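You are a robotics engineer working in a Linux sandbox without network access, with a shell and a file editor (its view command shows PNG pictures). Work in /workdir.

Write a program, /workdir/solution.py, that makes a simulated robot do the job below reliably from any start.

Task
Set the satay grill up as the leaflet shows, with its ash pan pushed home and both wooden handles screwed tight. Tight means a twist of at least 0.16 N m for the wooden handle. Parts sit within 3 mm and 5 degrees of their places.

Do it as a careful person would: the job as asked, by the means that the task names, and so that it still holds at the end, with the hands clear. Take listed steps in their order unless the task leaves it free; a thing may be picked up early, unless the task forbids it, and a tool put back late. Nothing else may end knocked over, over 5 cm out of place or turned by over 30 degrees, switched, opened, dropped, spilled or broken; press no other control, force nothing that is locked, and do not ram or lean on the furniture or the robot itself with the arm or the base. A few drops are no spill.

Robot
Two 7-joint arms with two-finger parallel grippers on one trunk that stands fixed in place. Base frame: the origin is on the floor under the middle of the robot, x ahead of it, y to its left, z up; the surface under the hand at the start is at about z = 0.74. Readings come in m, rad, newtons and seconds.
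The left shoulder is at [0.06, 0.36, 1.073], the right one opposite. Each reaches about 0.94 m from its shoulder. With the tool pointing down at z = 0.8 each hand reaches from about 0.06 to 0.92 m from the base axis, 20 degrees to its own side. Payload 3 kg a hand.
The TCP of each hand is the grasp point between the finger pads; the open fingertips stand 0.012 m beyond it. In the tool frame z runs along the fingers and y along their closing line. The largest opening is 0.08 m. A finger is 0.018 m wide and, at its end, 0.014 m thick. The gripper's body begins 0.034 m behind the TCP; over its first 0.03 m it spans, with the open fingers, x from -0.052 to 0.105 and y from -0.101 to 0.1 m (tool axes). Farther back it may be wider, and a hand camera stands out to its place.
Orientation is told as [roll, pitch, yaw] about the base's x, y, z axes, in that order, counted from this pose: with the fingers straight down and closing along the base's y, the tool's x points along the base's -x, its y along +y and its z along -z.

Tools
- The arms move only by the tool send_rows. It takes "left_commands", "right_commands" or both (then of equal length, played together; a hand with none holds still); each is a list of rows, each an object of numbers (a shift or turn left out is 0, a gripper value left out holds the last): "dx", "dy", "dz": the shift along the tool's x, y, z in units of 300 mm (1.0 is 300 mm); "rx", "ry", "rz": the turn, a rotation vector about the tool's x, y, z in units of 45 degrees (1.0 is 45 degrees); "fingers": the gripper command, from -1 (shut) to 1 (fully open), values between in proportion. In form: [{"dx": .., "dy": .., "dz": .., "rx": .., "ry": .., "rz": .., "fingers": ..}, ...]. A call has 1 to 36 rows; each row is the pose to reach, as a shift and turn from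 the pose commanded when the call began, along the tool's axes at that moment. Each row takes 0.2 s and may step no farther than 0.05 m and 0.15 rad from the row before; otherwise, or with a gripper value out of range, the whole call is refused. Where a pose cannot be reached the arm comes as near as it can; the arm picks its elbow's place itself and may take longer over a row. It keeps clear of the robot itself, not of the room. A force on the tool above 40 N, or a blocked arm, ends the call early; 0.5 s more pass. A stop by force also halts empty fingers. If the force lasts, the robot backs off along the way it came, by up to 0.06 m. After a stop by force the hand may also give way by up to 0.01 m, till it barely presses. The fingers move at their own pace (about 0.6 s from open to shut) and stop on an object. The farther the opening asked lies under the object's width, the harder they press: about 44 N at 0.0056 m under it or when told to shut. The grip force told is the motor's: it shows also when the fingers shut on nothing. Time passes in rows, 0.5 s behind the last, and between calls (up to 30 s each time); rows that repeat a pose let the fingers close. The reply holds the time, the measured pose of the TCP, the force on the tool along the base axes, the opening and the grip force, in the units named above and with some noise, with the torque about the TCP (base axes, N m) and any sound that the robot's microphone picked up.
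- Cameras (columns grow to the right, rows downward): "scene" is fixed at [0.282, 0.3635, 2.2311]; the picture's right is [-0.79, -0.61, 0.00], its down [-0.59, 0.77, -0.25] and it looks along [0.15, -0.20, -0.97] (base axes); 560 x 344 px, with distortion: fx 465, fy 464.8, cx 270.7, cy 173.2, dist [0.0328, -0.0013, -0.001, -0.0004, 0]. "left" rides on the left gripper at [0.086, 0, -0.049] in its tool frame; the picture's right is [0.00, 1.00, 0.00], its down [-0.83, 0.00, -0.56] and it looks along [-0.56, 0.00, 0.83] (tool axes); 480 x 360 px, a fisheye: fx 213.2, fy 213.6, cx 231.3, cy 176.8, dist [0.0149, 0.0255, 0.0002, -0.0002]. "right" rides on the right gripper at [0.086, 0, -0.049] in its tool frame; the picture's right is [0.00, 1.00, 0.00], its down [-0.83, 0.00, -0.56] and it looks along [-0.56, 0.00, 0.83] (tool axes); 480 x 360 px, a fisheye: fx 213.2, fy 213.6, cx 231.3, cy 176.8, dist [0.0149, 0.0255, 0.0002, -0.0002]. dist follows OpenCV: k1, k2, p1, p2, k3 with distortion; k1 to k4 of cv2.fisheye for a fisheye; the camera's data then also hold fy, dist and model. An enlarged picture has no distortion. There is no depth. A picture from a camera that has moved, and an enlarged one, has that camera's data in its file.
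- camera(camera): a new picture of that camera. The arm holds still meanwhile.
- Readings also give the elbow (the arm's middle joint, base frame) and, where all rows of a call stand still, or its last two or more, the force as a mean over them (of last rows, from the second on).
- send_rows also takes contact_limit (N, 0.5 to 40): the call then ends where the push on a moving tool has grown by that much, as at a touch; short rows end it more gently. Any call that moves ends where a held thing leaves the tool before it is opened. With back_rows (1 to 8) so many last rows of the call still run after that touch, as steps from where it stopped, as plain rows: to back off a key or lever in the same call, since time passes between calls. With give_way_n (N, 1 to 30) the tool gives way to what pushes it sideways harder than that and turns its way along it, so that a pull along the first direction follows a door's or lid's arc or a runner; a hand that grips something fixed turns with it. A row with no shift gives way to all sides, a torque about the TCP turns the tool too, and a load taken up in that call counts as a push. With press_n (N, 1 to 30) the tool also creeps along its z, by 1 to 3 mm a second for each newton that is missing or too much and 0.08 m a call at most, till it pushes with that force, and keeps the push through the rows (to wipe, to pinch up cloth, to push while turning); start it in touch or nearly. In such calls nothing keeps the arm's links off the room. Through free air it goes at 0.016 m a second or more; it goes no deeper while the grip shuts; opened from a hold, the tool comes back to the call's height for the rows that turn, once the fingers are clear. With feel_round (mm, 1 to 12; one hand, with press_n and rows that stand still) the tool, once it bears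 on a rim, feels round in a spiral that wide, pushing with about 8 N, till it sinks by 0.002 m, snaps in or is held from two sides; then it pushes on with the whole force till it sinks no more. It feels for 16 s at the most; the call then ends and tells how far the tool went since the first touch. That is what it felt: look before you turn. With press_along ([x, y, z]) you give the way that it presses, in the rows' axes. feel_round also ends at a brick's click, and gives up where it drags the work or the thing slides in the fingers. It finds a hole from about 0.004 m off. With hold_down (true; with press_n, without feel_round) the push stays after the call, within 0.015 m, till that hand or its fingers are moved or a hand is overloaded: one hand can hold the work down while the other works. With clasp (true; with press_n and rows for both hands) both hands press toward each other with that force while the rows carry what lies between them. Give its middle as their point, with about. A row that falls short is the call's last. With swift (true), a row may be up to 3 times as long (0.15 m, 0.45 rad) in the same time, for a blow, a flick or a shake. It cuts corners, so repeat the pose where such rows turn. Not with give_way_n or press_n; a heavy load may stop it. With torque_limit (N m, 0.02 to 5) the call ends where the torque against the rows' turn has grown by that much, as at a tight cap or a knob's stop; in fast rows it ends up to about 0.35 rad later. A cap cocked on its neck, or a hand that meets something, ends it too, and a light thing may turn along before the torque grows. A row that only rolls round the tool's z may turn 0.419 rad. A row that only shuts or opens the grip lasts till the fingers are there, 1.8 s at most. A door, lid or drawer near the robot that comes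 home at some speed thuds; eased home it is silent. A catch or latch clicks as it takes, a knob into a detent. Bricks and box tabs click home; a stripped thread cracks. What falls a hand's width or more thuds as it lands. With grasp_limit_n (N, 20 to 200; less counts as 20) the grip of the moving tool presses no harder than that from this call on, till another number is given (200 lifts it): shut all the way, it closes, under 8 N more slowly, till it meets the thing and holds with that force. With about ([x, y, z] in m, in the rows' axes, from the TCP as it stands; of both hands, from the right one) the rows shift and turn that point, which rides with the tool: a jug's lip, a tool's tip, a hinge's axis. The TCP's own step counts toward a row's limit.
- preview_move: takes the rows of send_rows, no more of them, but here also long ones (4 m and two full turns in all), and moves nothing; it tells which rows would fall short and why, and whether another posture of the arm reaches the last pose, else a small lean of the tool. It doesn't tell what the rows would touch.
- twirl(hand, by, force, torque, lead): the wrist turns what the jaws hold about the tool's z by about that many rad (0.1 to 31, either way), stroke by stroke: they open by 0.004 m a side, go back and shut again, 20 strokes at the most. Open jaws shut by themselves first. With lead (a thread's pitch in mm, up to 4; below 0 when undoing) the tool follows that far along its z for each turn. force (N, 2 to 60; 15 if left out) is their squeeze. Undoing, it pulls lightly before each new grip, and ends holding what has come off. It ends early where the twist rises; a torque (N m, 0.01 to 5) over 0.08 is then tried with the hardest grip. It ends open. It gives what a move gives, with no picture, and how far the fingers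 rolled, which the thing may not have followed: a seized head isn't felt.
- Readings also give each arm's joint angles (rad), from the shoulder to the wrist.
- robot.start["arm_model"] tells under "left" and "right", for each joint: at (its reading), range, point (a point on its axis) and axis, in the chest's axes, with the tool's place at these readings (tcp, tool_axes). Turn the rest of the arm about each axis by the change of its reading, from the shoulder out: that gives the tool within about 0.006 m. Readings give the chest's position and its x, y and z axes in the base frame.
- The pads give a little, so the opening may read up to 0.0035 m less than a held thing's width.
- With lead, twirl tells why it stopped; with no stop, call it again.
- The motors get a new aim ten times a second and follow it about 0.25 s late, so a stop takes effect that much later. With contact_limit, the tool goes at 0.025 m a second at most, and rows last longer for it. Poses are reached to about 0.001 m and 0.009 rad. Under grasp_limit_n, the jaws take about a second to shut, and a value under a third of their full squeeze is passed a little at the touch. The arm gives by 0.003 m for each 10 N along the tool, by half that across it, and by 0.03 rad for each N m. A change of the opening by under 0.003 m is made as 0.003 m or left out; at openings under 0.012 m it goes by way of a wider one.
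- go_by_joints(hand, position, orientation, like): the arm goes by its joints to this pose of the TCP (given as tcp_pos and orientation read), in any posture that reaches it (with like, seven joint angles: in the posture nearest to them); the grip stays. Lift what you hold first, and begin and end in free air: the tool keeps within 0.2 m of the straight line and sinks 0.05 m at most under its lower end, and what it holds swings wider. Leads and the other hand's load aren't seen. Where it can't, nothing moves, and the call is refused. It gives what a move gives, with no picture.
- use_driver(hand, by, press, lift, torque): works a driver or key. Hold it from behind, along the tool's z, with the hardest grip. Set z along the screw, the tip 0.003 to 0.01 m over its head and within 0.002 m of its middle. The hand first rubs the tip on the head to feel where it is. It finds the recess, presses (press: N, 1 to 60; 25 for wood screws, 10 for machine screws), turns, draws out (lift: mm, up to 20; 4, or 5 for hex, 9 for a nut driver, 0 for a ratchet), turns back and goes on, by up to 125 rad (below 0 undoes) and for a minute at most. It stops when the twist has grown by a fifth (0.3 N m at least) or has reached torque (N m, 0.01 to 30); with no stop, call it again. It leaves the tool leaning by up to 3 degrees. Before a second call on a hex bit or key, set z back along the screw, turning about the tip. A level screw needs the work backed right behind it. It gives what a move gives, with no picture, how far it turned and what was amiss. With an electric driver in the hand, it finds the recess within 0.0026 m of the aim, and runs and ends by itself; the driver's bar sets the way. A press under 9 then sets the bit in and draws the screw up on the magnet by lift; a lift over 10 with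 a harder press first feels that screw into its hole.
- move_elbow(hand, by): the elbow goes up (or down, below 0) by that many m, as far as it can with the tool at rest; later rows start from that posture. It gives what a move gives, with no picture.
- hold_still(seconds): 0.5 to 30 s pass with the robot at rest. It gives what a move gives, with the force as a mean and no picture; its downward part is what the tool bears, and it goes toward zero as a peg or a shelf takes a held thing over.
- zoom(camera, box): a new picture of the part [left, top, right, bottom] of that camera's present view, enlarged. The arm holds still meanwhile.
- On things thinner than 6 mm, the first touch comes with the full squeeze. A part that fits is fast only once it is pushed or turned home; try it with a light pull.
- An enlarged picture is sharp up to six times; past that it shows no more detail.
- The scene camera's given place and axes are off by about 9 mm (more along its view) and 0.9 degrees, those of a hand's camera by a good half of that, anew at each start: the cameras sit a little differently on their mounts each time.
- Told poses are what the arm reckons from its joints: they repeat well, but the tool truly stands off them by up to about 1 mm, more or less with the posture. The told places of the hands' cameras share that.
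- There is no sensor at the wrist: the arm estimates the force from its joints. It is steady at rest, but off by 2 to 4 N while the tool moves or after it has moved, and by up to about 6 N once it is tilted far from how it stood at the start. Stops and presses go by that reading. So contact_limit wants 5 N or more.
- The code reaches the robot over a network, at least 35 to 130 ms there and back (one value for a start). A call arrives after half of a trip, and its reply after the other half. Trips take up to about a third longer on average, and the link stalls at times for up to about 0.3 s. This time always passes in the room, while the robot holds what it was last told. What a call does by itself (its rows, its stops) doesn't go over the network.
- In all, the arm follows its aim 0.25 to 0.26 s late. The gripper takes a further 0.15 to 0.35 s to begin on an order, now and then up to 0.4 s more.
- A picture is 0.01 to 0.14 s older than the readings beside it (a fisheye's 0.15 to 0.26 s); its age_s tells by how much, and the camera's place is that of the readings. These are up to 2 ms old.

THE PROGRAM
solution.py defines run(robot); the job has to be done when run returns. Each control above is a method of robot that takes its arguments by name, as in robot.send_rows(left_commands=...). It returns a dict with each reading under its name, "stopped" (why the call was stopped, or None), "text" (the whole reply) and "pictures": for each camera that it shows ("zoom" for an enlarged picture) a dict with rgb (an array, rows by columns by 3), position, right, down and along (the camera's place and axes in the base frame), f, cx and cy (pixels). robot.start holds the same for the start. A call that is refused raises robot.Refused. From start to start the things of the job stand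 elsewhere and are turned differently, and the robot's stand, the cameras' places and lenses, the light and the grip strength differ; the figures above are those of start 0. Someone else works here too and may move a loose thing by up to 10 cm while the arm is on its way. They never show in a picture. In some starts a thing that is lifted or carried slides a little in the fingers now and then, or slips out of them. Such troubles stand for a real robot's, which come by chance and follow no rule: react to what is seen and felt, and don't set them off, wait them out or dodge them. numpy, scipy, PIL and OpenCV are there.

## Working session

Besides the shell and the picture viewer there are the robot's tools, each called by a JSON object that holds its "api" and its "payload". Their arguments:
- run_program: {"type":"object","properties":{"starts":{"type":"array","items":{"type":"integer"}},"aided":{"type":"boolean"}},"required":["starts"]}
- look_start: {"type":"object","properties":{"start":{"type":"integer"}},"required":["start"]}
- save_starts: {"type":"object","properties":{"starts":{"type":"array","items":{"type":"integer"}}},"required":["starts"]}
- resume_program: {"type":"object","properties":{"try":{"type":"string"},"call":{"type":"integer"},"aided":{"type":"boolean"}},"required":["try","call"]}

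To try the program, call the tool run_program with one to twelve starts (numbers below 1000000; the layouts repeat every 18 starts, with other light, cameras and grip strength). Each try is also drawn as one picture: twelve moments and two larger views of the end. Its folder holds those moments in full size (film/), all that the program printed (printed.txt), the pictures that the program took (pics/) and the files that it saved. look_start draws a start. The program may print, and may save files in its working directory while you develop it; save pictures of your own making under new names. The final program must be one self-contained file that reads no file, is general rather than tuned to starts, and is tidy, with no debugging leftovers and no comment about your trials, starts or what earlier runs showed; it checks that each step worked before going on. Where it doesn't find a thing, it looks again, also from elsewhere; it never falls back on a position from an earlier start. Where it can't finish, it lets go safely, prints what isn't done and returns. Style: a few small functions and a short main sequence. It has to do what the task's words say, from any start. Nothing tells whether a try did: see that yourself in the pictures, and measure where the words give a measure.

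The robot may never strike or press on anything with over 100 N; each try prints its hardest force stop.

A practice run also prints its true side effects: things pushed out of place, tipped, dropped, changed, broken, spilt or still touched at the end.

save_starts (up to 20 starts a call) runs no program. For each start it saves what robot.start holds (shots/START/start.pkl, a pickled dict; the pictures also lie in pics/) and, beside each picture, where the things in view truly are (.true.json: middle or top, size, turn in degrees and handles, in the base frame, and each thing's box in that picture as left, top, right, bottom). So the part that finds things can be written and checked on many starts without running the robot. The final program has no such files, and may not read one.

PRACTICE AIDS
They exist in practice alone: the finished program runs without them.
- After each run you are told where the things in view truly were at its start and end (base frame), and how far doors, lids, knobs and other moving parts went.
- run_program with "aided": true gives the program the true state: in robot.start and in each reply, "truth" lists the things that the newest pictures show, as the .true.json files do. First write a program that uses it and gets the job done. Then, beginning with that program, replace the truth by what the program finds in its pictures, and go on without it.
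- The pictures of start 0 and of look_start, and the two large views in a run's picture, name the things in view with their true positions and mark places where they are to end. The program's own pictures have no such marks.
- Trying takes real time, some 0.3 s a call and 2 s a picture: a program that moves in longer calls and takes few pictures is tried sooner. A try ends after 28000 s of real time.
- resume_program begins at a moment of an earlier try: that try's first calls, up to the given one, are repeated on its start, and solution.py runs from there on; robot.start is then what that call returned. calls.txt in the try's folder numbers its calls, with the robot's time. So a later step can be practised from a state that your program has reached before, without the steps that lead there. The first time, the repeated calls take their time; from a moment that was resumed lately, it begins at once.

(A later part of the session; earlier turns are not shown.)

```bash
cd /workdir && cat src/e_arms.py src/f_planning.py
```

```text
# ---------------------------------------------------------------- arms

SHOULDER = np.array([0.06, 0.36, 1.073])
UPPER_ARM, FOREARM, WRIST_OFFSET, WRIST_TO_TCP = 0.3266, 0.3928, 0.088, 0.207
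HAND_BALLS = np.array([(0, -60, -70), (0, 60, -70), (60, 0, -70), (0, 0, -140), (0, 0, -200), (0, 0, -260)]) * MM
BALL_RADIUS = 0.058


def angle_about(axis, a, b):
    return np.arctan2(dot(np.cross(a, b), axis), dot(a, b))


class Posture:
    """About how an arm stands at each of many tool poses, with its elbow on top: its joints,
    balls that cover it, and its slack (under 0: out of reach; 1: at ease)."""

    def __init__(self, side, tools):
        shoulder, along, up = SHOULDER * (1, side, 1), tools[..., :3, 2], np.array([0, 0, 1])
        wrist = flange = tools[..., :3, 3] - WRIST_TO_TCP * along - shoulder
        for _ in range(5):
            span, ahead = norm(wrist, axis=-1, keepdims=True), unit(wrist * (1, 1, 0))
            rise = np.arcsin(wrist[..., 2:] / span)
            at_shoulder, at_wrist = (np.arccos(np.clip((a * a + span * span - b * b) / (2 * a * span), -1, 1))
                                     for a, b in ((UPPER_ARM, FOREARM), (FOREARM, UPPER_ARM)))
            pitch, across = rise - at_wrist - 0.212, np.cross(up, ahead)
            forearm = np.cos(pitch) * ahead + np.sin(pitch) * up
            hinge = np.cross(forearm, along) + 0.8 * (across - dot(across, along) * along)
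            out = np.cross(along, unit(hinge))
            wrist = flange - WRIST_OFFSET * out
        roll, bend = angle_about(forearm, across, hinge), angle_about(unit(hinge), forearm, along)
        twist = (side * angle_about(-along, out, -tools[..., :3, 0]) + 1.25 * PI) % (2 * PI) - PI
        self.joints = np.concatenate([
            -side * np.arctan2(ahead[..., 1:2], ahead[..., :1]), 1.315 - rise - at_shoulder, 0 * span,
            0.467 + at_shoulder + at_wrist, -side * roll, bend, twist - PI / 4], -1)
        self.slack = np.concatenate([
            (0.706 - span) / 0.03, (2.2 - abs(roll)) / 0.6, (bend + 0.45) / 0.3, (2.75 - abs(twist)) / 0.5,
            (norm(hinge, axis=-1, keepdims=True) - 0.3) / 0.3], -1).min(-1).clip(max=1)
        elbow = UPPER_ARM * (np.cos(rise + at_shoulder) * ahead + np.sin(rise + at_shoulder) * up)
        links = np.stack([shoulder + elbow + t * (wrist - elbow) for t in np.linspace(0, 1, 7)], -2)
        self.span = span[..., 0]
        self.balls = np.concatenate([links, apply(tools, HAND_BALLS)], -2)


def apart(balls, others):
    """How far one arm stays from the other."""
    return norm(balls[..., None, :] - others[..., None, :, :], axis=-1).min((-1, -2)) - 2 * BALL_RADIUS


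def straight(a, b, step=0.035, swing=0.11):
    distance, angle = gap(a, b)
    return between(a, b, int(max(distance / step, angle / swing)) + 1)


def sweep(a, b, long_way=False):
    """Poses on the straight way from a to b that turn about the vertical and lean evenly."""
    ends = []
    for pose in (a, b):
        w, x, y, z = Rotation.from_matrix((pose @ DOWN)[:3, :3]).as_quat(scalar_first=True)
        yaw = 2 * np.arctan2(z, w)
        ends.append(np.r_[pose[:3, 3], yaw, twist_of(turn(z=-yaw) @ pose @ DOWN)[3:5]])
    change = ends[1] - ends[0]
    change[3] = (change[3] + PI) % (2 * PI) - PI
    change[3] -= long_way * np.sign(change[3]) * 2 * PI
    count = int(max(norm(change[:3]) / 0.035, norm(change[3:]) / 0.11)) + 1
    steps = (ends[0] + change * i / count for i in range(1, count + 1))
    return [flat(*step[:4]) @ turn(*step[4:]) @ DOWN for step in steps]


def row(move):
    twist = twist_of(move) / ([0.3] * 3 + [PI / 4] * 3)
    return dict(zip(("dx", "dy", "dz", "rx", "ry", "rz"), map(float, twist)))


class Link:
    """The robot's controls, with its newest readings."""

    def __init__(self, robot):
        self.robot, self.readings = robot, dict(robot.start)

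    def call(self, control, **arguments):
        try:
            reply = getattr(self.robot, control)(**arguments)
        except self.robot.Refused as refusal:
            raise Trouble(f"the robot refused {control}: {refusal}") from None
        self.readings.update(reply)
        return reply

    def drive(self, paths, opening=None, **options):
        """Leads each arm through its poses. Tells why the move was stopped, if it was."""
        fingers = {} if opening is None else {"fingers": opening / 0.04 - 1}
        paths = {arm: [*path, path[-1]] for arm, path in paths.items()}
        for first in range(0, max(map(len, paths.values())), 36):
            commands = {f"{arm.name}_commands": [row(inv(arm.pose) @ pose) | fingers for pose in path[first:first + 36]]
                        for arm, path in paths.items()}
            stopped = self.call("send_rows", **commands, **options)["stopped"]
            if stopped:
                return stopped
        return None


class Arm:
    """One arm with its gripper and its camera."""

    def __init__(self, link, name, side):
        self.link, self.name, self.side = link, name, side
        self.parked = flat(0.4, 0.05 + side * 0.5, 1.08, -side * 0.95) @ DOWN @ turn(y=-0.35)
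        self.parked_balls = self.posture(self.parked).balls
        self.mount_error = np.eye(4)
        self.table_tint = None
        self.load = None

    def reading(self, key):
        return self.link.readings[f"{self.name}_{key}"]

    @property
    def pose(self):
        pose = shift(*self.reading("tcp_pos"))
        pose[:3, :3] = Rotation.from_euler("xyz", self.reading("orientation")).as_matrix()
        return pose @ DOWN

    @property
    def hand(self):
        return hand_shape(2 * round(self.reading("opening") / (2 * MM)))

    def posture(self, tools):
        return Posture(self.side, np.asarray(tools))

    def follow(self, path, opening=None, **options):
        stopped = self.link.drive({self: path}, opening, **options)
        distance, angle = gap(self.pose, path[-1])
        if stopped or distance > 0.012 or angle > 0.06:
            raise Trouble(f"the {self.name} hand did not get where it was sent ({stopped})")

    def settle(self, target):
        """Goes straight to a near pose and takes out what is left of the error."""
        for _ in range(3):
            self.follow(straight(self.pose, target, 0.015))
            distance, angle = gap(self.pose, target)
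            if distance < 0.6 * MM and angle < 0.35 * DEG:
                return

    def feel(self, target, limit=10):
        """Goes slowly toward a pose till it is there or touches; tells how far it fell short."""
        self.link.drive({self: straight(self.pose, target, 0.004)}, contact_limit=limit)
        return gap(self.pose, target)[0]

    def grip(self, opening):
        self.link.call("send_rows", **{f"{self.name}_commands": [{"fingers": opening / 0.04 - 1}]})
        return self.reading("opening")


# ---------------------------------------------------------------- planning

MARGINS = (2, 5, 9, 14)
CROWDING = np.array([np.inf, 3, 1, 0.3, 0])
HOVER = shift(z=0.06)
RELAY_COST = 5


class Relief:
    """The heights of things on a millimetre grid, grown by several margins."""

    def __init__(self, things, heaps):
        heights = np.zeros(3 * np.array(heaps.shape), np.uint16)
        solids = [apply(thing.pose, solid) for thing in things for solid in thing.kind.shape.solids]
        for solid in sorted(solids, key=lambda solid: solid[:, 2].max()):
            corners = ((solid[:, :2] - CORNER) / MM).round().astype(np.int32)[:, ::-1]
            cv2.fillConvexPoly(heights, cv2.convexHull(corners), round((solid[:, 2].max() - TABLE) / MM))
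        heights = np.maximum(heights, heaps.astype(np.uint16).repeat(3, 0).repeat(3, 1))
        self.floors = []
        for margin, more in zip(MARGINS, np.diff(MARGINS, prepend=0)):
            heights = cv2.dilate(heights, disc(more))
            self.floors.append(np.where(heights > 0, heights + margin, 3))

    def crowding(self, cloud, poses, over=0.0):
        """How much speaks against each pose of the points; without end where they would touch."""
        poses = (shift(*-CORNER, over - TABLE) @ np.reshape(poses, (-1, 4, 4)) / MM).astype(np.float32)
        result = np.zeros(len(poses))
        for i, pose in enumerate(poses):
            x, y, z = pose[:3, :3] @ cloud.T.astype(np.float32) + pose[:3, 3:]
            cells = np.ravel_multi_index((x.astype(int), y.astype(int)), self.floors[0].shape, mode="clip")
            result[i] = CROWDING[sum((z >= floor.take(cells)).all() for floor in self.floors)]
        return result


def raised(pose, height):
    return shift(z=max(0, height - pose[2, 3])) @ pose


def find_way(arm, start, target, relief, cloud, other):
    """The lowest way for the hand and its load that keeps clear of all and of the other arm."""
    for height, long_way in product(np.arange(TABLE + 0.06, TABLE + 0.32, 0.025), (False, True)):
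        a, b = raised(start, height), raised(target, height)
        across = [a, *sweep(a, b, long_way)]
        if relief.crowding(cloud, [a, b]).max() > 0.3:
            continue
        path = [*straight(start, a), *across, b, *straight(b, target)]
        posture = arm.posture(path)
        smooth = abs(np.diff(posture.joints, axis=0)).max() < 0.6
        if (smooth and posture.slack[1:].min() > min(0, posture.slack[0]) and apart(posture.balls, other).min() > 0.01
                and relief.crowding(cloud, across).max() <= 0.3):
            return path
    return None


@dataclass
class Move:
    """One hand takes a thing from one pose to another, which may be its seat."""
    arm: Arm
    grasp: Grasp
    start: np.ndarray
    end: np.ndarray
    seat: np.ndarray = None


class World:
    """What is known of the table, and what the arms can do there."""

    def __init__(self, arms):
        self.arms, self.things, self.heaps, self.top = arms, [], None, None

    def all(self, kind):
        return [thing for thing in self.things if thing.kind is kind]

    @property
    def grill(self):
        return self.all(GRILL)[0]

    def loose(self, kind):
        return [thing for thing in self.all(kind) if thing.seat is None]

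    def free_seats(self, kind):
        taken = [thing.seat for thing in self.all(kind)]
        return [seat for seat in kind.seats if not any(seat is other for other in taken)]

    def whole_grill(self):
        return [thing for thing in self.things if thing.kind is GRILL or thing.seat is not None]

    def put_grill(self, pose):
        change = pose @ inv(self.grill.pose)
        for thing in self.whole_grill():
            thing.pose = change @ thing.pose

    def others(self, *things):
        return [thing for thing in self.things if thing not in things]

    def relief(self, *without):
        return Relief(self.others(*without), self.heaps)

    def other_arm(self, arm):
        return self.arms[arm is self.arms[0]]

    def strain(self, arm, tools):
        """How much speaks against each pose for the arm; without end where it is out of reach."""
        posture = arm.posture(tools)
        fine = (posture.slack > 0.1) & (apart(posture.balls, self.other_arm(arm).parked_balls) > 0.03)
        return np.where(fine, 3 * (1 - posture.slack) ** 2 + posture.span ** 2, np.inf)

    def holds(self, kind, poses, relief, approach=HOVER, taking=False):
        """What speaks against holding a thing, by arm, pose, spin and grasp."""
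        total = np.full((2, len(poses), len(kind.spins), len(kind.grasps)), np.inf)
        for grasp, costs in zip(kind.grasps, np.moveaxis(total, -1, 0)):
            hand, tools = hand_shape(grasp.opening), np.array(poses)[:, None] @ kind.spins @ (grasp.taking if taking else grasp.pose)
            worth = apply(tools, np.vstack(hand.solids))[..., 2].min(-1) > TABLE + 3 * MM
            for arm, cost in zip(self.arms, costs):
                cost[worth] = np.maximum(self.strain(arm, tools[worth]), self.strain(arm, approach @ tools[worth]))
            worth = np.isfinite(costs).any(0)
            costs[:, worth] += grasp.cost + relief.crowding(hand.cloud, tools[worth])
        return total

    def seat_holds(self, kind, seat, relief):
        entry = self.grill.pose @ place(*kind.entry) @ inv(self.grill.pose)
        costs = self.holds(kind, [self.grill.pose @ seat], relief, entry)
        if kind is HANDLE:
            costs[..., 1:] = np.inf
        return costs

    def on_table(self, cloud, poses):
        cells = ((apply(np.asarray(poses), cloud[::10])[..., :2] - CORNER) / CELL).astype(int)
        inner = cv2.erode(self.top, disc(5))
        return inner.take(np.ravel_multi_index(cells.T, inner.shape, mode="clip")).all(0)

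    def spots(self, kind, relief):
        """Free places where a thing can be put down for a while."""
        turned = [turn(z=yaw * DEG) @ rest for rest in kind.rests
                  for yaw in range(0, kind.period if kind.spin > 30 or rest[2, 2] < 0.5 else 1, 30)]
        poses = np.array([shift(x, y, TABLE) @ pose for x in np.arange(0.4, 0.85, 0.05)
                          for y in np.arange(-0.5, 0.6, 0.05) for pose in turned]).reshape(-1, 4, 4)
        poses = poses[self.on_table(kind.shape.cloud, poses)]
        poses = list(poses[relief.crowding(kind.shape.cloud, poses, 4 * MM) == 0])
        return poses + [self.grill.pose @ RING] * (kind is HANDLE and bool(self.free_seats(POT)))

    def workable(self, thing, relief, starts, ends, poses, seats):
        """The best pair of holds between which there is a way, as a move with its cost."""
        kind = thing.kind
        total = starts[:, :, :, None, :] + ends[:, :, None, :, :]
        order = np.argsort(total, axis=None)[:40]
        for a, p, first, last, g in zip(*np.unravel_index(order[np.isfinite(total.flat[order])], total.shape)):
            arm, grasp = self.arms[a], kind.grasps[g]
            move = Move(arm, grasp, thing.pose @ kind.spins[first], poses[p] @ kind.spins[last], seats[p])
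            cloud = np.vstack([hand_shape(round(grasp.width)).cloud, apply(inv(grasp.pose), kind.shape.cloud)])
            if find_way(arm, HOVER @ move.start @ grasp.taking, self.entry(kind, move) @ grasp.pose, relief, cloud,
                        self.other_arm(arm).parked_balls):
                return total[a, p, first, last, g], move
        return np.inf, None

    def entry(self, kind, move):
        """The pose from which the thing goes straight to the move's end."""
        if move.seat is None:
            return shift(z=0.03) @ move.end
        return self.grill.pose @ place(*kind.entry) @ inv(self.grill.pose) @ move.end

    def next_move(self, thing, relays=True):
        """The move that takes a thing to a seat, or else to a spot on its way there."""
        kind, relief, seats = thing.kind, self.relief(thing), self.free_seats(thing.kind)
        starts = self.holds(kind, [thing.pose], relief, taking=True)
        ends = np.concatenate([self.seat_holds(kind, seat, relief) for seat in seats], 1)
        direct = self.workable(thing, relief, starts, ends, [self.grill.pose @ seat for seat in seats], seats)
        spots = self.spots(kind, relief) if relays and direct[0] > 2 * RELAY_COST and np.isfinite(starts).any() else []
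        if not spots:
            return direct
        stops, onward = self.holds(kind, spots, relief), ends.min((1, 2), keepdims=True)
        for _ in range(2):
            rest = (stops + onward).min((0, 2, 3), keepdims=True) + RELAY_COST
            onward = np.minimum(onward, (stops + rest).min((1, 2), keepdims=True))
        detour = norm(np.array(spots)[:, :2, 3] - self.grill.pose[:2, 3], axis=1)[:, None, None]
        relayed = self.workable(thing, relief, starts, stops + rest + detour, spots, [None] * len(spots))
        return min(direct, relayed, key=lambda found: found[0])


# ---------------------------------------------------------------- planning to carry the grill

# Grips come in sets for opposite walls; either hand may take either set of a pair.
WALL_GRIPS = np.array([
    [Grasp(side * x, side * y, 100 + abs(tilt) / 10, 3, yaw, tilt).pose for yaw in yaws for tilt in (0, -30, 30)]
    for x, y, yaws in [(138.5, 0, (90, -90))] + [(x, y, (0, 180)) for x in (70, 90) for y in (-50.5, 50.5)]
    for side in (1, -1)])
TILT_COSTS = np.array([0, 1, 1, 0, 1, 1])
WORK_POINTS = [[(-197, 0), (-25, 55), (71, 0), (138, -88)], [(197, 0), (25, 30), (138, -88)]]
CARRY_COST = 4


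@dataclass
class Carry:
    """Both hands take the grill by opposite walls and carry it through these poses."""
    grips: list
    path: np.ndarray


def two_hand_costs(world, poses, relief):
    """What speaks against holding the grill: by pose, pair of walls, left grip and right grip.
    Also gives the wrists' angles, in the same order."""
    hand, own = hand_shape(14).cloud, Relief(world.whole_grill(), 0 * world.heaps)
    fixed = own.crowding(hand, world.grill.pose @ WALL_GRIPS.reshape(-1, 4, 4)).reshape(-1, 6) + TILT_COSTS
    opposite = np.arange(len(WALL_GRIPS)) ^ 1
    postures, costs = [], []
    for arm, walls in zip(world.arms, (slice(None), opposite)):
        tools = poses[:, None, None] @ WALL_GRIPS[walls]
        postures.append(arm.posture(tools))
        cost = np.where(postures[-1].slack > 0.15, 3 * (1 - postures[-1].slack) ** 2 + fixed[walls], np.inf)
        cost[np.isfinite(cost)] += relief.crowding(hand[::2], tools[np.isfinite(cost)])
        costs.append(cost)
    (left, right), total = postures, costs[0][..., None] + costs[1][..., None, :]
    pose, wall, a, b = fine = np.nonzero(np.isfinite(total))
    room = apart(left.balls[pose, wall, a], right.balls[pose, wall, b])
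    total[fine] += np.where(room > 0.015, 30 * (0.06 - room).clip(0), np.inf)
    return total.reshape(len(poses), -1)


def plan_carry(world, start, end, relief):
    """The easiest carry between two poses, if there is one."""
    steps = np.array([start, *straight(start, end, 0.012, 0.05)])
    cloud = np.vstack([apply(inv(world.grill.pose) @ thing.pose, thing.kind.shape.cloud) for thing in world.whole_grill()])
    for lift in (0.015, 0.035, 0.06):
        path = shift(z=lift) @ steps
        if relief.crowding(cloud, path).max() <= 1:
            costs = two_hand_costs(world, np.array([start, *path[::3], end]), relief).max(0)
            wall, a, b = np.unravel_index(costs.argmin(), (len(WALL_GRIPS), 6, 6))
            return Carry([WALL_GRIPS[wall, a], WALL_GRIPS[wall ^ 1, b]], path) if costs.min() < np.inf else None
    return None


def free_grill_poses(world, yaws, step, relief):
    poses = np.array([flat(x, y, TABLE, yaw * DEG) for x in np.arange(0.5, 0.8, step)
                      for y in np.arange(-0.1, 0.26, step) for yaw in yaws])
    cloud = GRILL.shape.cloud
    poses = poses[world.on_table(cloud[cloud[:, 2] < 0.03], poses)]
    return poses[relief.crowding(cloud, poses, 4 * MM) <= 1]


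def awkwardness(world, poses):
    """For each pose of the grill: how hard it is to work on it, and to pick up what lies near."""
    total = np.zeros(len(poses))
    for arm, points in zip(world.arms, WORK_POINTS):
        tools = poses[:, None] @ np.array([Grasp(x, y, 120, 0, 90).pose for x, y in points])
        total += world.strain(arm, tools).clip(max=6).sum(1)
    alone = Relief(world.whole_grill(), 0 * world.heaps)
    into = world.grill.pose @ inv(poses)
    for rank, kind in enumerate(LEAFLET_ORDER):
        later = Relief([thing for other in LEAFLET_ORDER[rank + 1:] for thing in world.loose(other)], world.heaps)
        for thing in world.loose(kind):
            costs = world.holds(kind, [thing.pose], later, taking=True).min((0, 1))
            best = np.full(len(poses), 15.0)
            for spin, grasp in zip(*np.unravel_index(np.argsort(costs, axis=None), costs.shape)):
                tool, hand = thing.pose @ kind.spins[spin] @ kind.grasps[grasp].taking, hand_shape(kind.grasps[grasp].opening)
                low, worse = hand.cloud[apply(tool, hand.cloud)[:, 2] < TABLE + 0.15][::2], best > costs[spin, grasp]
                best[worse] = np.minimum(best[worse], costs[spin, grasp] + alone.crowding(low, into[worse] @ tool))
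            total += best + 15 * (alone.crowding(kind.shape.cloud[::3], into @ thing.pose, 4 * MM) > 1)
    return total


def plan_grill(world):
    """The carries that bring the grill to where it is easiest to work on, and what speaks against that."""
    here, relief = world.grill.pose, world.relief(*world.whole_grill())
    ends = np.array([here, *free_grill_poses(world, (-100, -90, -80), 0.015, relief)])
    poses = np.array([*ends, *free_grill_poses(world, (-15, 0, 15, 90, 165, 180, 195), 0.03, relief)])
    finish = awkwardness(world, ends) + 100 * (ends[:, 1, 0] > -0.8)
    holds = two_hand_costs(world, poses, relief)
    legs = np.array([(hold + holds).min(1) for hold in holds]) / 2 + CARRY_COST
    legs += 10 * norm(poses[:, None, :2, 3] - poses[:, :2, 3], axis=2)
    legs[poses[:, :2, 0] @ poses[:, :2, 0].T < -0.3] = np.inf
    for _ in range(30):
        costs, before = dijkstra(np.where(np.isfinite(legs), legs, 0), indices=0, return_predecessors=True)
        stop = last = np.argmin(costs[:len(ends)] + finish)
        carries = []
        while stop and (carry := plan_carry(world, poses[before[stop]], poses[stop], relief)):
            carries.insert(0, carry)
            stop = before[stop]
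        if not stop:
            return costs[last] + finish[last], carries
        legs[before[stop], stop] = np.inf
    return finish[0], []
```

```bash
cd /workdir && cat dev/load.py dev/body_survey.py /tmp/t5.py /tmp/t8.py; ls runs; ls pics | head -80; cat body.py
```

```text
import sys,pickle,time,glob; sys.path.insert(0,'/workdir')
def source(parts='abcdefgh'): return ''.join(open(f).read() for f in sorted(glob.glob('/workdir/src/[%s]_*.py'%parts)))
def survey(s): return pickle.load(open(f'/workdir/runs/012_start{s}/survey.pkl' if s<9 else f'/workdir/runs/013_start{s+18}/survey.pkl','rb'))
from PIL import Image
def sheet(ims,name,cols=3,rot=True):
    import numpy as np
    ims=[i[::-1,::-1] if rot else i for i in ims]
    h=max(i.shape[0] for i in ims); w=max(i.shape[1] for i in ims)
    ims=[np.pad(i,((0,h-i.shape[0]),(0,w-i.shape[1]),(0,0))) for i in ims]
    while len(ims)%cols: ims.append(np.zeros_like(ims[0]))
    Image.fromarray(np.vstack([np.hstack(ims[i:i+cols]) for i in range(0,len(ims),cols)])).save(name)
def true_pose(t):
    n=t['name'].split()[-1]; P=flat(*t['centre'][:2],t['foot_top_z'][0],t['yaw']*DEG)
    if n=='grill': return n,GRILL,P@shift(y=0.0295)
    if n=='pan': return n,PAN,P@shift(y=-0.033)
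    if n=='handle': return n,HANDLE,(flat(*t['centre'],t['yaw']*DEG)@turn(y=-PI/2) if t['tilt']>45 else flat(*t['centre'],0))@shift(z=-0.0265)
    if n=='block': return n,BLOCK,P@turn(z=PI/2)
    S=dict(grate=GRATE,log=LOG,bar=BAR,shield=SHIELD,pot=POT,lid=LID).get(n)
    return n,S,P
def all_truth(D):
    T={}
    for v in D:
        for t in v.get('truth') or []: T[(t['name'],tuple(t['centre']))]=t
    return [x for x in map(true_pose,T.values()) if x[1]]
class FakeArm:
    def __init__(s,name): import numpy as np; s.name=name; s.side=1 if name=='left' else -1; s.mount_error=np.eye(4); s.hand=hand_shape(80); s.table_tint=None
def views_of(s,tags=('park',0,1,2,3,4)):
    A={n:FakeArm(n) for n in('left','right')}; D=[v for v in survey(s) if v['tag'] in tags]
    return [View(v['pic'],A[v['hand']]) for v in D],list(A.values()),all_truth([v for v in survey(s) if v['tag']!='leaflet'])
def world_of(s):
    W=World([Arm(None,'left',1),Arm(None,'right',-1)]); d=pickle.load(open(f'/workdir/dev/world{s}.pkl','rb'))
    K={k.name:k for k in LEAFLET_ORDER+[GRILL,BLOCK]}
    W.things=[Thing(K[n],p) for n,p in d['things']]; W.heaps=d['heaps']; W.top=d['top']; return W
def draw_world(W,label=''):
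    R=W.relief(); h=R.floors[0][::3,::3].astype(float); im=cv2.applyColorMap((np.sqrt(h/280)*255).clip(0,255).astype(np.uint8),cv2.COLORMAP_TURBO)[...,::-1].copy(); im[W.top==0]=40
    im=im[::-1,::-1][20:300,40:580].copy(); cv2.putText(im,str(label),(5,25),0,0.8,(255,255,255),2); return im

import pickle
def run(robot):
    link=Link(robot); arms=[Arm(link,'left',1),Arm(link,'right',-1)]; out=[]
    def go(arm,T):
        for lw in (False,True):
            p=sweep(arm.pose,T,lw); P=arm.posture(p); q=np.r_[arm.posture([arm.pose]).joints[:,6],P.joints[:,6]]
            if P.slack.min()>0 and abs(np.diff(q)).max()<0.6: arm.follow(p); return
        raise Trouble('no way %s'%T)
    def snap(arm,tag):
        r=link.call('camera',camera=arm.name); out.append(dict(tag=tag,hand=arm.name,pic=r['pictures'][arm.name],tool=arm.pose,opening=arm.reading('opening'),truth=r.get('truth'),q=arm.reading('joint angles'),other=arms[arm is arms[0]].pose))
    park=lambda a: flat(0.40,0.05+a.side*0.5,1.08,-a.side*0.95)@DOWN@turn(y=-0.35)
    for a in arms: go(a,park(a))
    for a in arms:
        s=a.side; snap(a,'park')
        for k,(x,y,z,yaw) in enumerate([(0.5,0.52,1.08,0),(0.73,0.42,1.05,-90),(0.73,0.06,1.03,-180),(0.62,-0.08,1.03,55),(0.52,0.12,1.05,0)]):
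            go(a,flat(x,s*y+0.03,z,s*yaw*DEG)@DOWN); snap(a,k)
        if s==1:
            r=link.call('zoom',camera='left',box=[120,190,360,359]); out.append(dict(tag='leaflet',pic=r['pictures']['zoom']))
        else:
            link.call('hold_still',seconds=0.5); snap(a,'again')
        go(a,park(a))
    pickle.dump(out,open('survey.pkl','wb'))
exec(open('/workdir/dev/load.py').read()); exec(source('abcde'))
np.set_printoptions(suppress=True,linewidth=200)
def cmp(kind,pose,T):
    n=kind.name.split()[-1]; c=apply(pose,kind.shape.middle)[0]
    t=min([x for x in T if x[0]==n],key=lambda x:norm(apply(x[2],kind.shape.middle)[0]-c),default=None)
    if t is None: return 'none'
    ax=2 if n=='handle' else 0
    d=(np.arctan2(pose[1,ax],pose[0,ax])-np.arctan2(t[2][1,ax],t[2][0,ax]))/DEG; per=kind.period; d=(d+per/2)%per-per/2
    e=(c-apply(t[2],kind.shape.middle)[0])*1000
    return '%s %.1f'%(n,norm(e))+('(%.0f)!!'%d if norm(e)>3 or abs(d)>4 else '')
for s in map(int,sys.argv[1:]):
    t0=time.time(); V,A,T=views_of(s,(0,1,2,3,4,'park')); V=V[5::-1]+V[:5:-1]; P=Overview(V)
    R=[calibrate(V,p) for p,_ in P.guesses(GRILL,3)]
    q,G,E=max(R,key=lambda r:r[0])
    for a in A: a.mount_error=E[a]
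    things=[Thing(GRILL,G)]; P=Overview(V); P.strike(things[0]); out=[cmp(GRILL,G,T)]
    for kind in (GRATE,PAN,LOG,LOG,POT,LID,HANDLE,HANDLE,BAR,BAR,BLOCK):
        t=P.find(kind,things); out.append(cmp(kind,t.pose,T) if t else kind.name+' MISSING')
        if t: things.append(t); P.strike(t)
    B=things[-1].pose; p,q=fit_pose(SHIELD.shape,B@place(0,0,8),V,B,(15,1,0,0,0,0.5),[t.body for t in things]); out.append(cmp(SHIELD,p,T)+' q%.2f'%q); things.append(Thing(SHIELD,p)); P.strike(things[-1])
    H=P.heaps(); print(s,', '.join(out),round(time.time()-t0))
    pickle.dump(dict(things=[(t.kind.name,t.pose) for t in things],heaps=H,top=P.top),open(f'dev/world{s}.pkl','wb'))
exec(open('/workdir/dev/load.py').read()); exec(source('abcdef'))
ims=[]
fm=lambda P:'(%.3f %.3f %.0f)'%(P[0,3],P[1,3],yaw_of(P)/DEG)
for s in map(int,sys.argv[1:]):
    W=world_of(s); out=[fm(W.grill.pose)]; t0=time.time()
    cost,C=plan_grill(W); out.append('%.0f'%cost)
    if C is None: out.append('NO CARRY')
    for c in C or []:
        out.append('carry %s %s lift %.0f'%(fm(c.path[-1]),[(g[:3,3]*1000).round().astype(int).tolist() for g in c.grips],(c.path[0][2,3]-TABLE)*1000)); W.put_grill(flat(*c.path[-1][:2,3],TABLE,yaw_of(c.path[-1])))
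    out.append('%ds'%(time.time()-t0)); ims.append(draw_world(W,s))
    if abs(yaw_of(W.grill.pose)+PI/2)>1: print(s,out); continue
    for kind in LEAFLET_ORDER:
        for n in range(6):
            if not W.loose(kind): break
            c,m,t=min([(*W.next_move(t),t) for t in W.loose(kind)],key=lambda x:x[0])
            if m is None:
                out.append(kind.name.split()[-1]+' FAIL'); t.seat=W.free_seats(kind)[0]; t.pose=W.grill.pose@t.seat; continue
            g=[i for i,x in enumerate(kind.grasps) if x is m.grasp][0]
            out.append('%s %s%d %.1f%s'%(kind.name.split()[-1],m.arm.name[0],g,c,'' if m.seat is not None else '->%s'%m.end[:3,3].round(2)))
            t.pose,t.seat=m.end,m.seat
    print(s,' | '.join(out),round(time.time()-t0),flush=True)
sheet(ims,'pics/w%s.png'%sys.argv[1],3,False)
002_start0
003_start0
004_start0
005_start0
006_start8
007_start8
008_start6
009_start6
010_start6
011_start6
012_start0
012_start1
012_start2
012_start3
012_start4
012_start5
012_start6
012_start7
012_start8
013_start27
013_start28
013_start29
013_start30
013_start31
013_start32
013_start33
013_start34
013_start35
a.png
b.png
lay.png
m.png
scenes0.png
scenes1.png
w0.png
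w9.png
def run(robot):
    L,R=Arm(robot,'left'),Arm(robot,'right'); ims=[]
    import builtins; pr=builtins.print
    R.grip(0)
    C=R.cmd
    def go(a):
        R.r=robot.send_rows(right_commands=[row(R.cmd,C@turn(z=a))]*3); R.cmd=C@turn(z=a)
        t=R.get('ft_torque')[2]; R.r=robot.hold_still(seconds=1)
        pr(round(a,2),round(rotvec(inv(C)@R.pose)[2],3),t,R.get('ft_torque')[2],extra(R.r)[1:],end=' | ')
    for a in [0,-0.01,-0.02,-0.04,-0.08,-0.15,-0.25,-0.15,-0.05,0,0.03,0.06,0.1,0.15,0.2,0.25,0.3,0.4,0.5,0.6,0.7,0.8]: go(a)
    L.snap(); brief(L.truth,'wooden handle'); brief(L.truth,'satay grill')
    R.grip(0.06); R.move(shift(z=0.1)@R.cmd)
    R.look([0.55,-0.25,0.9],[0.62,0.03,0.79])
    tr=L.truth; G=flat(0.684,0.046,0.74,np.radians(-93.7))@shift(0,0.0295,0)
    Pn=flat(0.484,0.035,0.74,np.radians(-92))@shift(0,-0.0615+0.025,0)   # origin: front face of plate, on the table
    g=shift(0,-0.0135,0.0165)@turn(z=np.pi/2)@DOWN@turn(y=np.radians(-20))
    P=Pn@g; print(np.round(P,3))
    L.move(shift(z=0.15)@L.cmd,shift(z=0.2)@P,fingers=0.3); L.move(P,step=0.02); L.grip(0)
    L.move(shift(z=0.0345)@P,step=0.005); L.wait(2); ims.append(R.zoom(Pn[:3,3]+[0.03,0,0.04],0.09)); brief(R.truth,'ash pan')
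    home=G@shift(0,-0.0545,0.0335)
    at=lambda d,z=0.001: home@shift(0,-d,z)@g
    L.move(at(0.105),step=0.01); ims.append(R.zoom((home@[0.06,0,0.01,1])[:3],0.06)); ims.append(L.zoom((home@[0,-0.03,0.01,1])[:3],0.12))
    L.move(at(0.03),step=0.005,contact_limit=8); ims.append(R.zoom((home@[0,-0.03,0.03,1])[:3],0.08)); brief(R.truth,'ash pan')
    L.move(at(-0.004),step=0.002,contact_limit=8); L.wait(); ims.append(R.zoom((home@[0,-0.03,0.03,1])[:3],0.08)); brief(R.truth,'ash pan'); brief(R.truth,'satay grill'); print(extra(L.r),(inv(home)@L.pose@inv(g))[:3,3])
    L.move(at(-0.008),step=0.001,contact_limit=12); print(extra(L.r)); L.wait(); ims.append(R.zoom((home@[0.08,0,0.01,1])[:3],0.03)); brief(R.truth,'ash pan'); brief(R.truth,'satay grill'); print((inv(home)@L.pose@inv(g))[:3,3])
    L.grip(0.05); L.move(L.cmd@shift(z=-0.08))
    sheet(ims,'s0.png')
```

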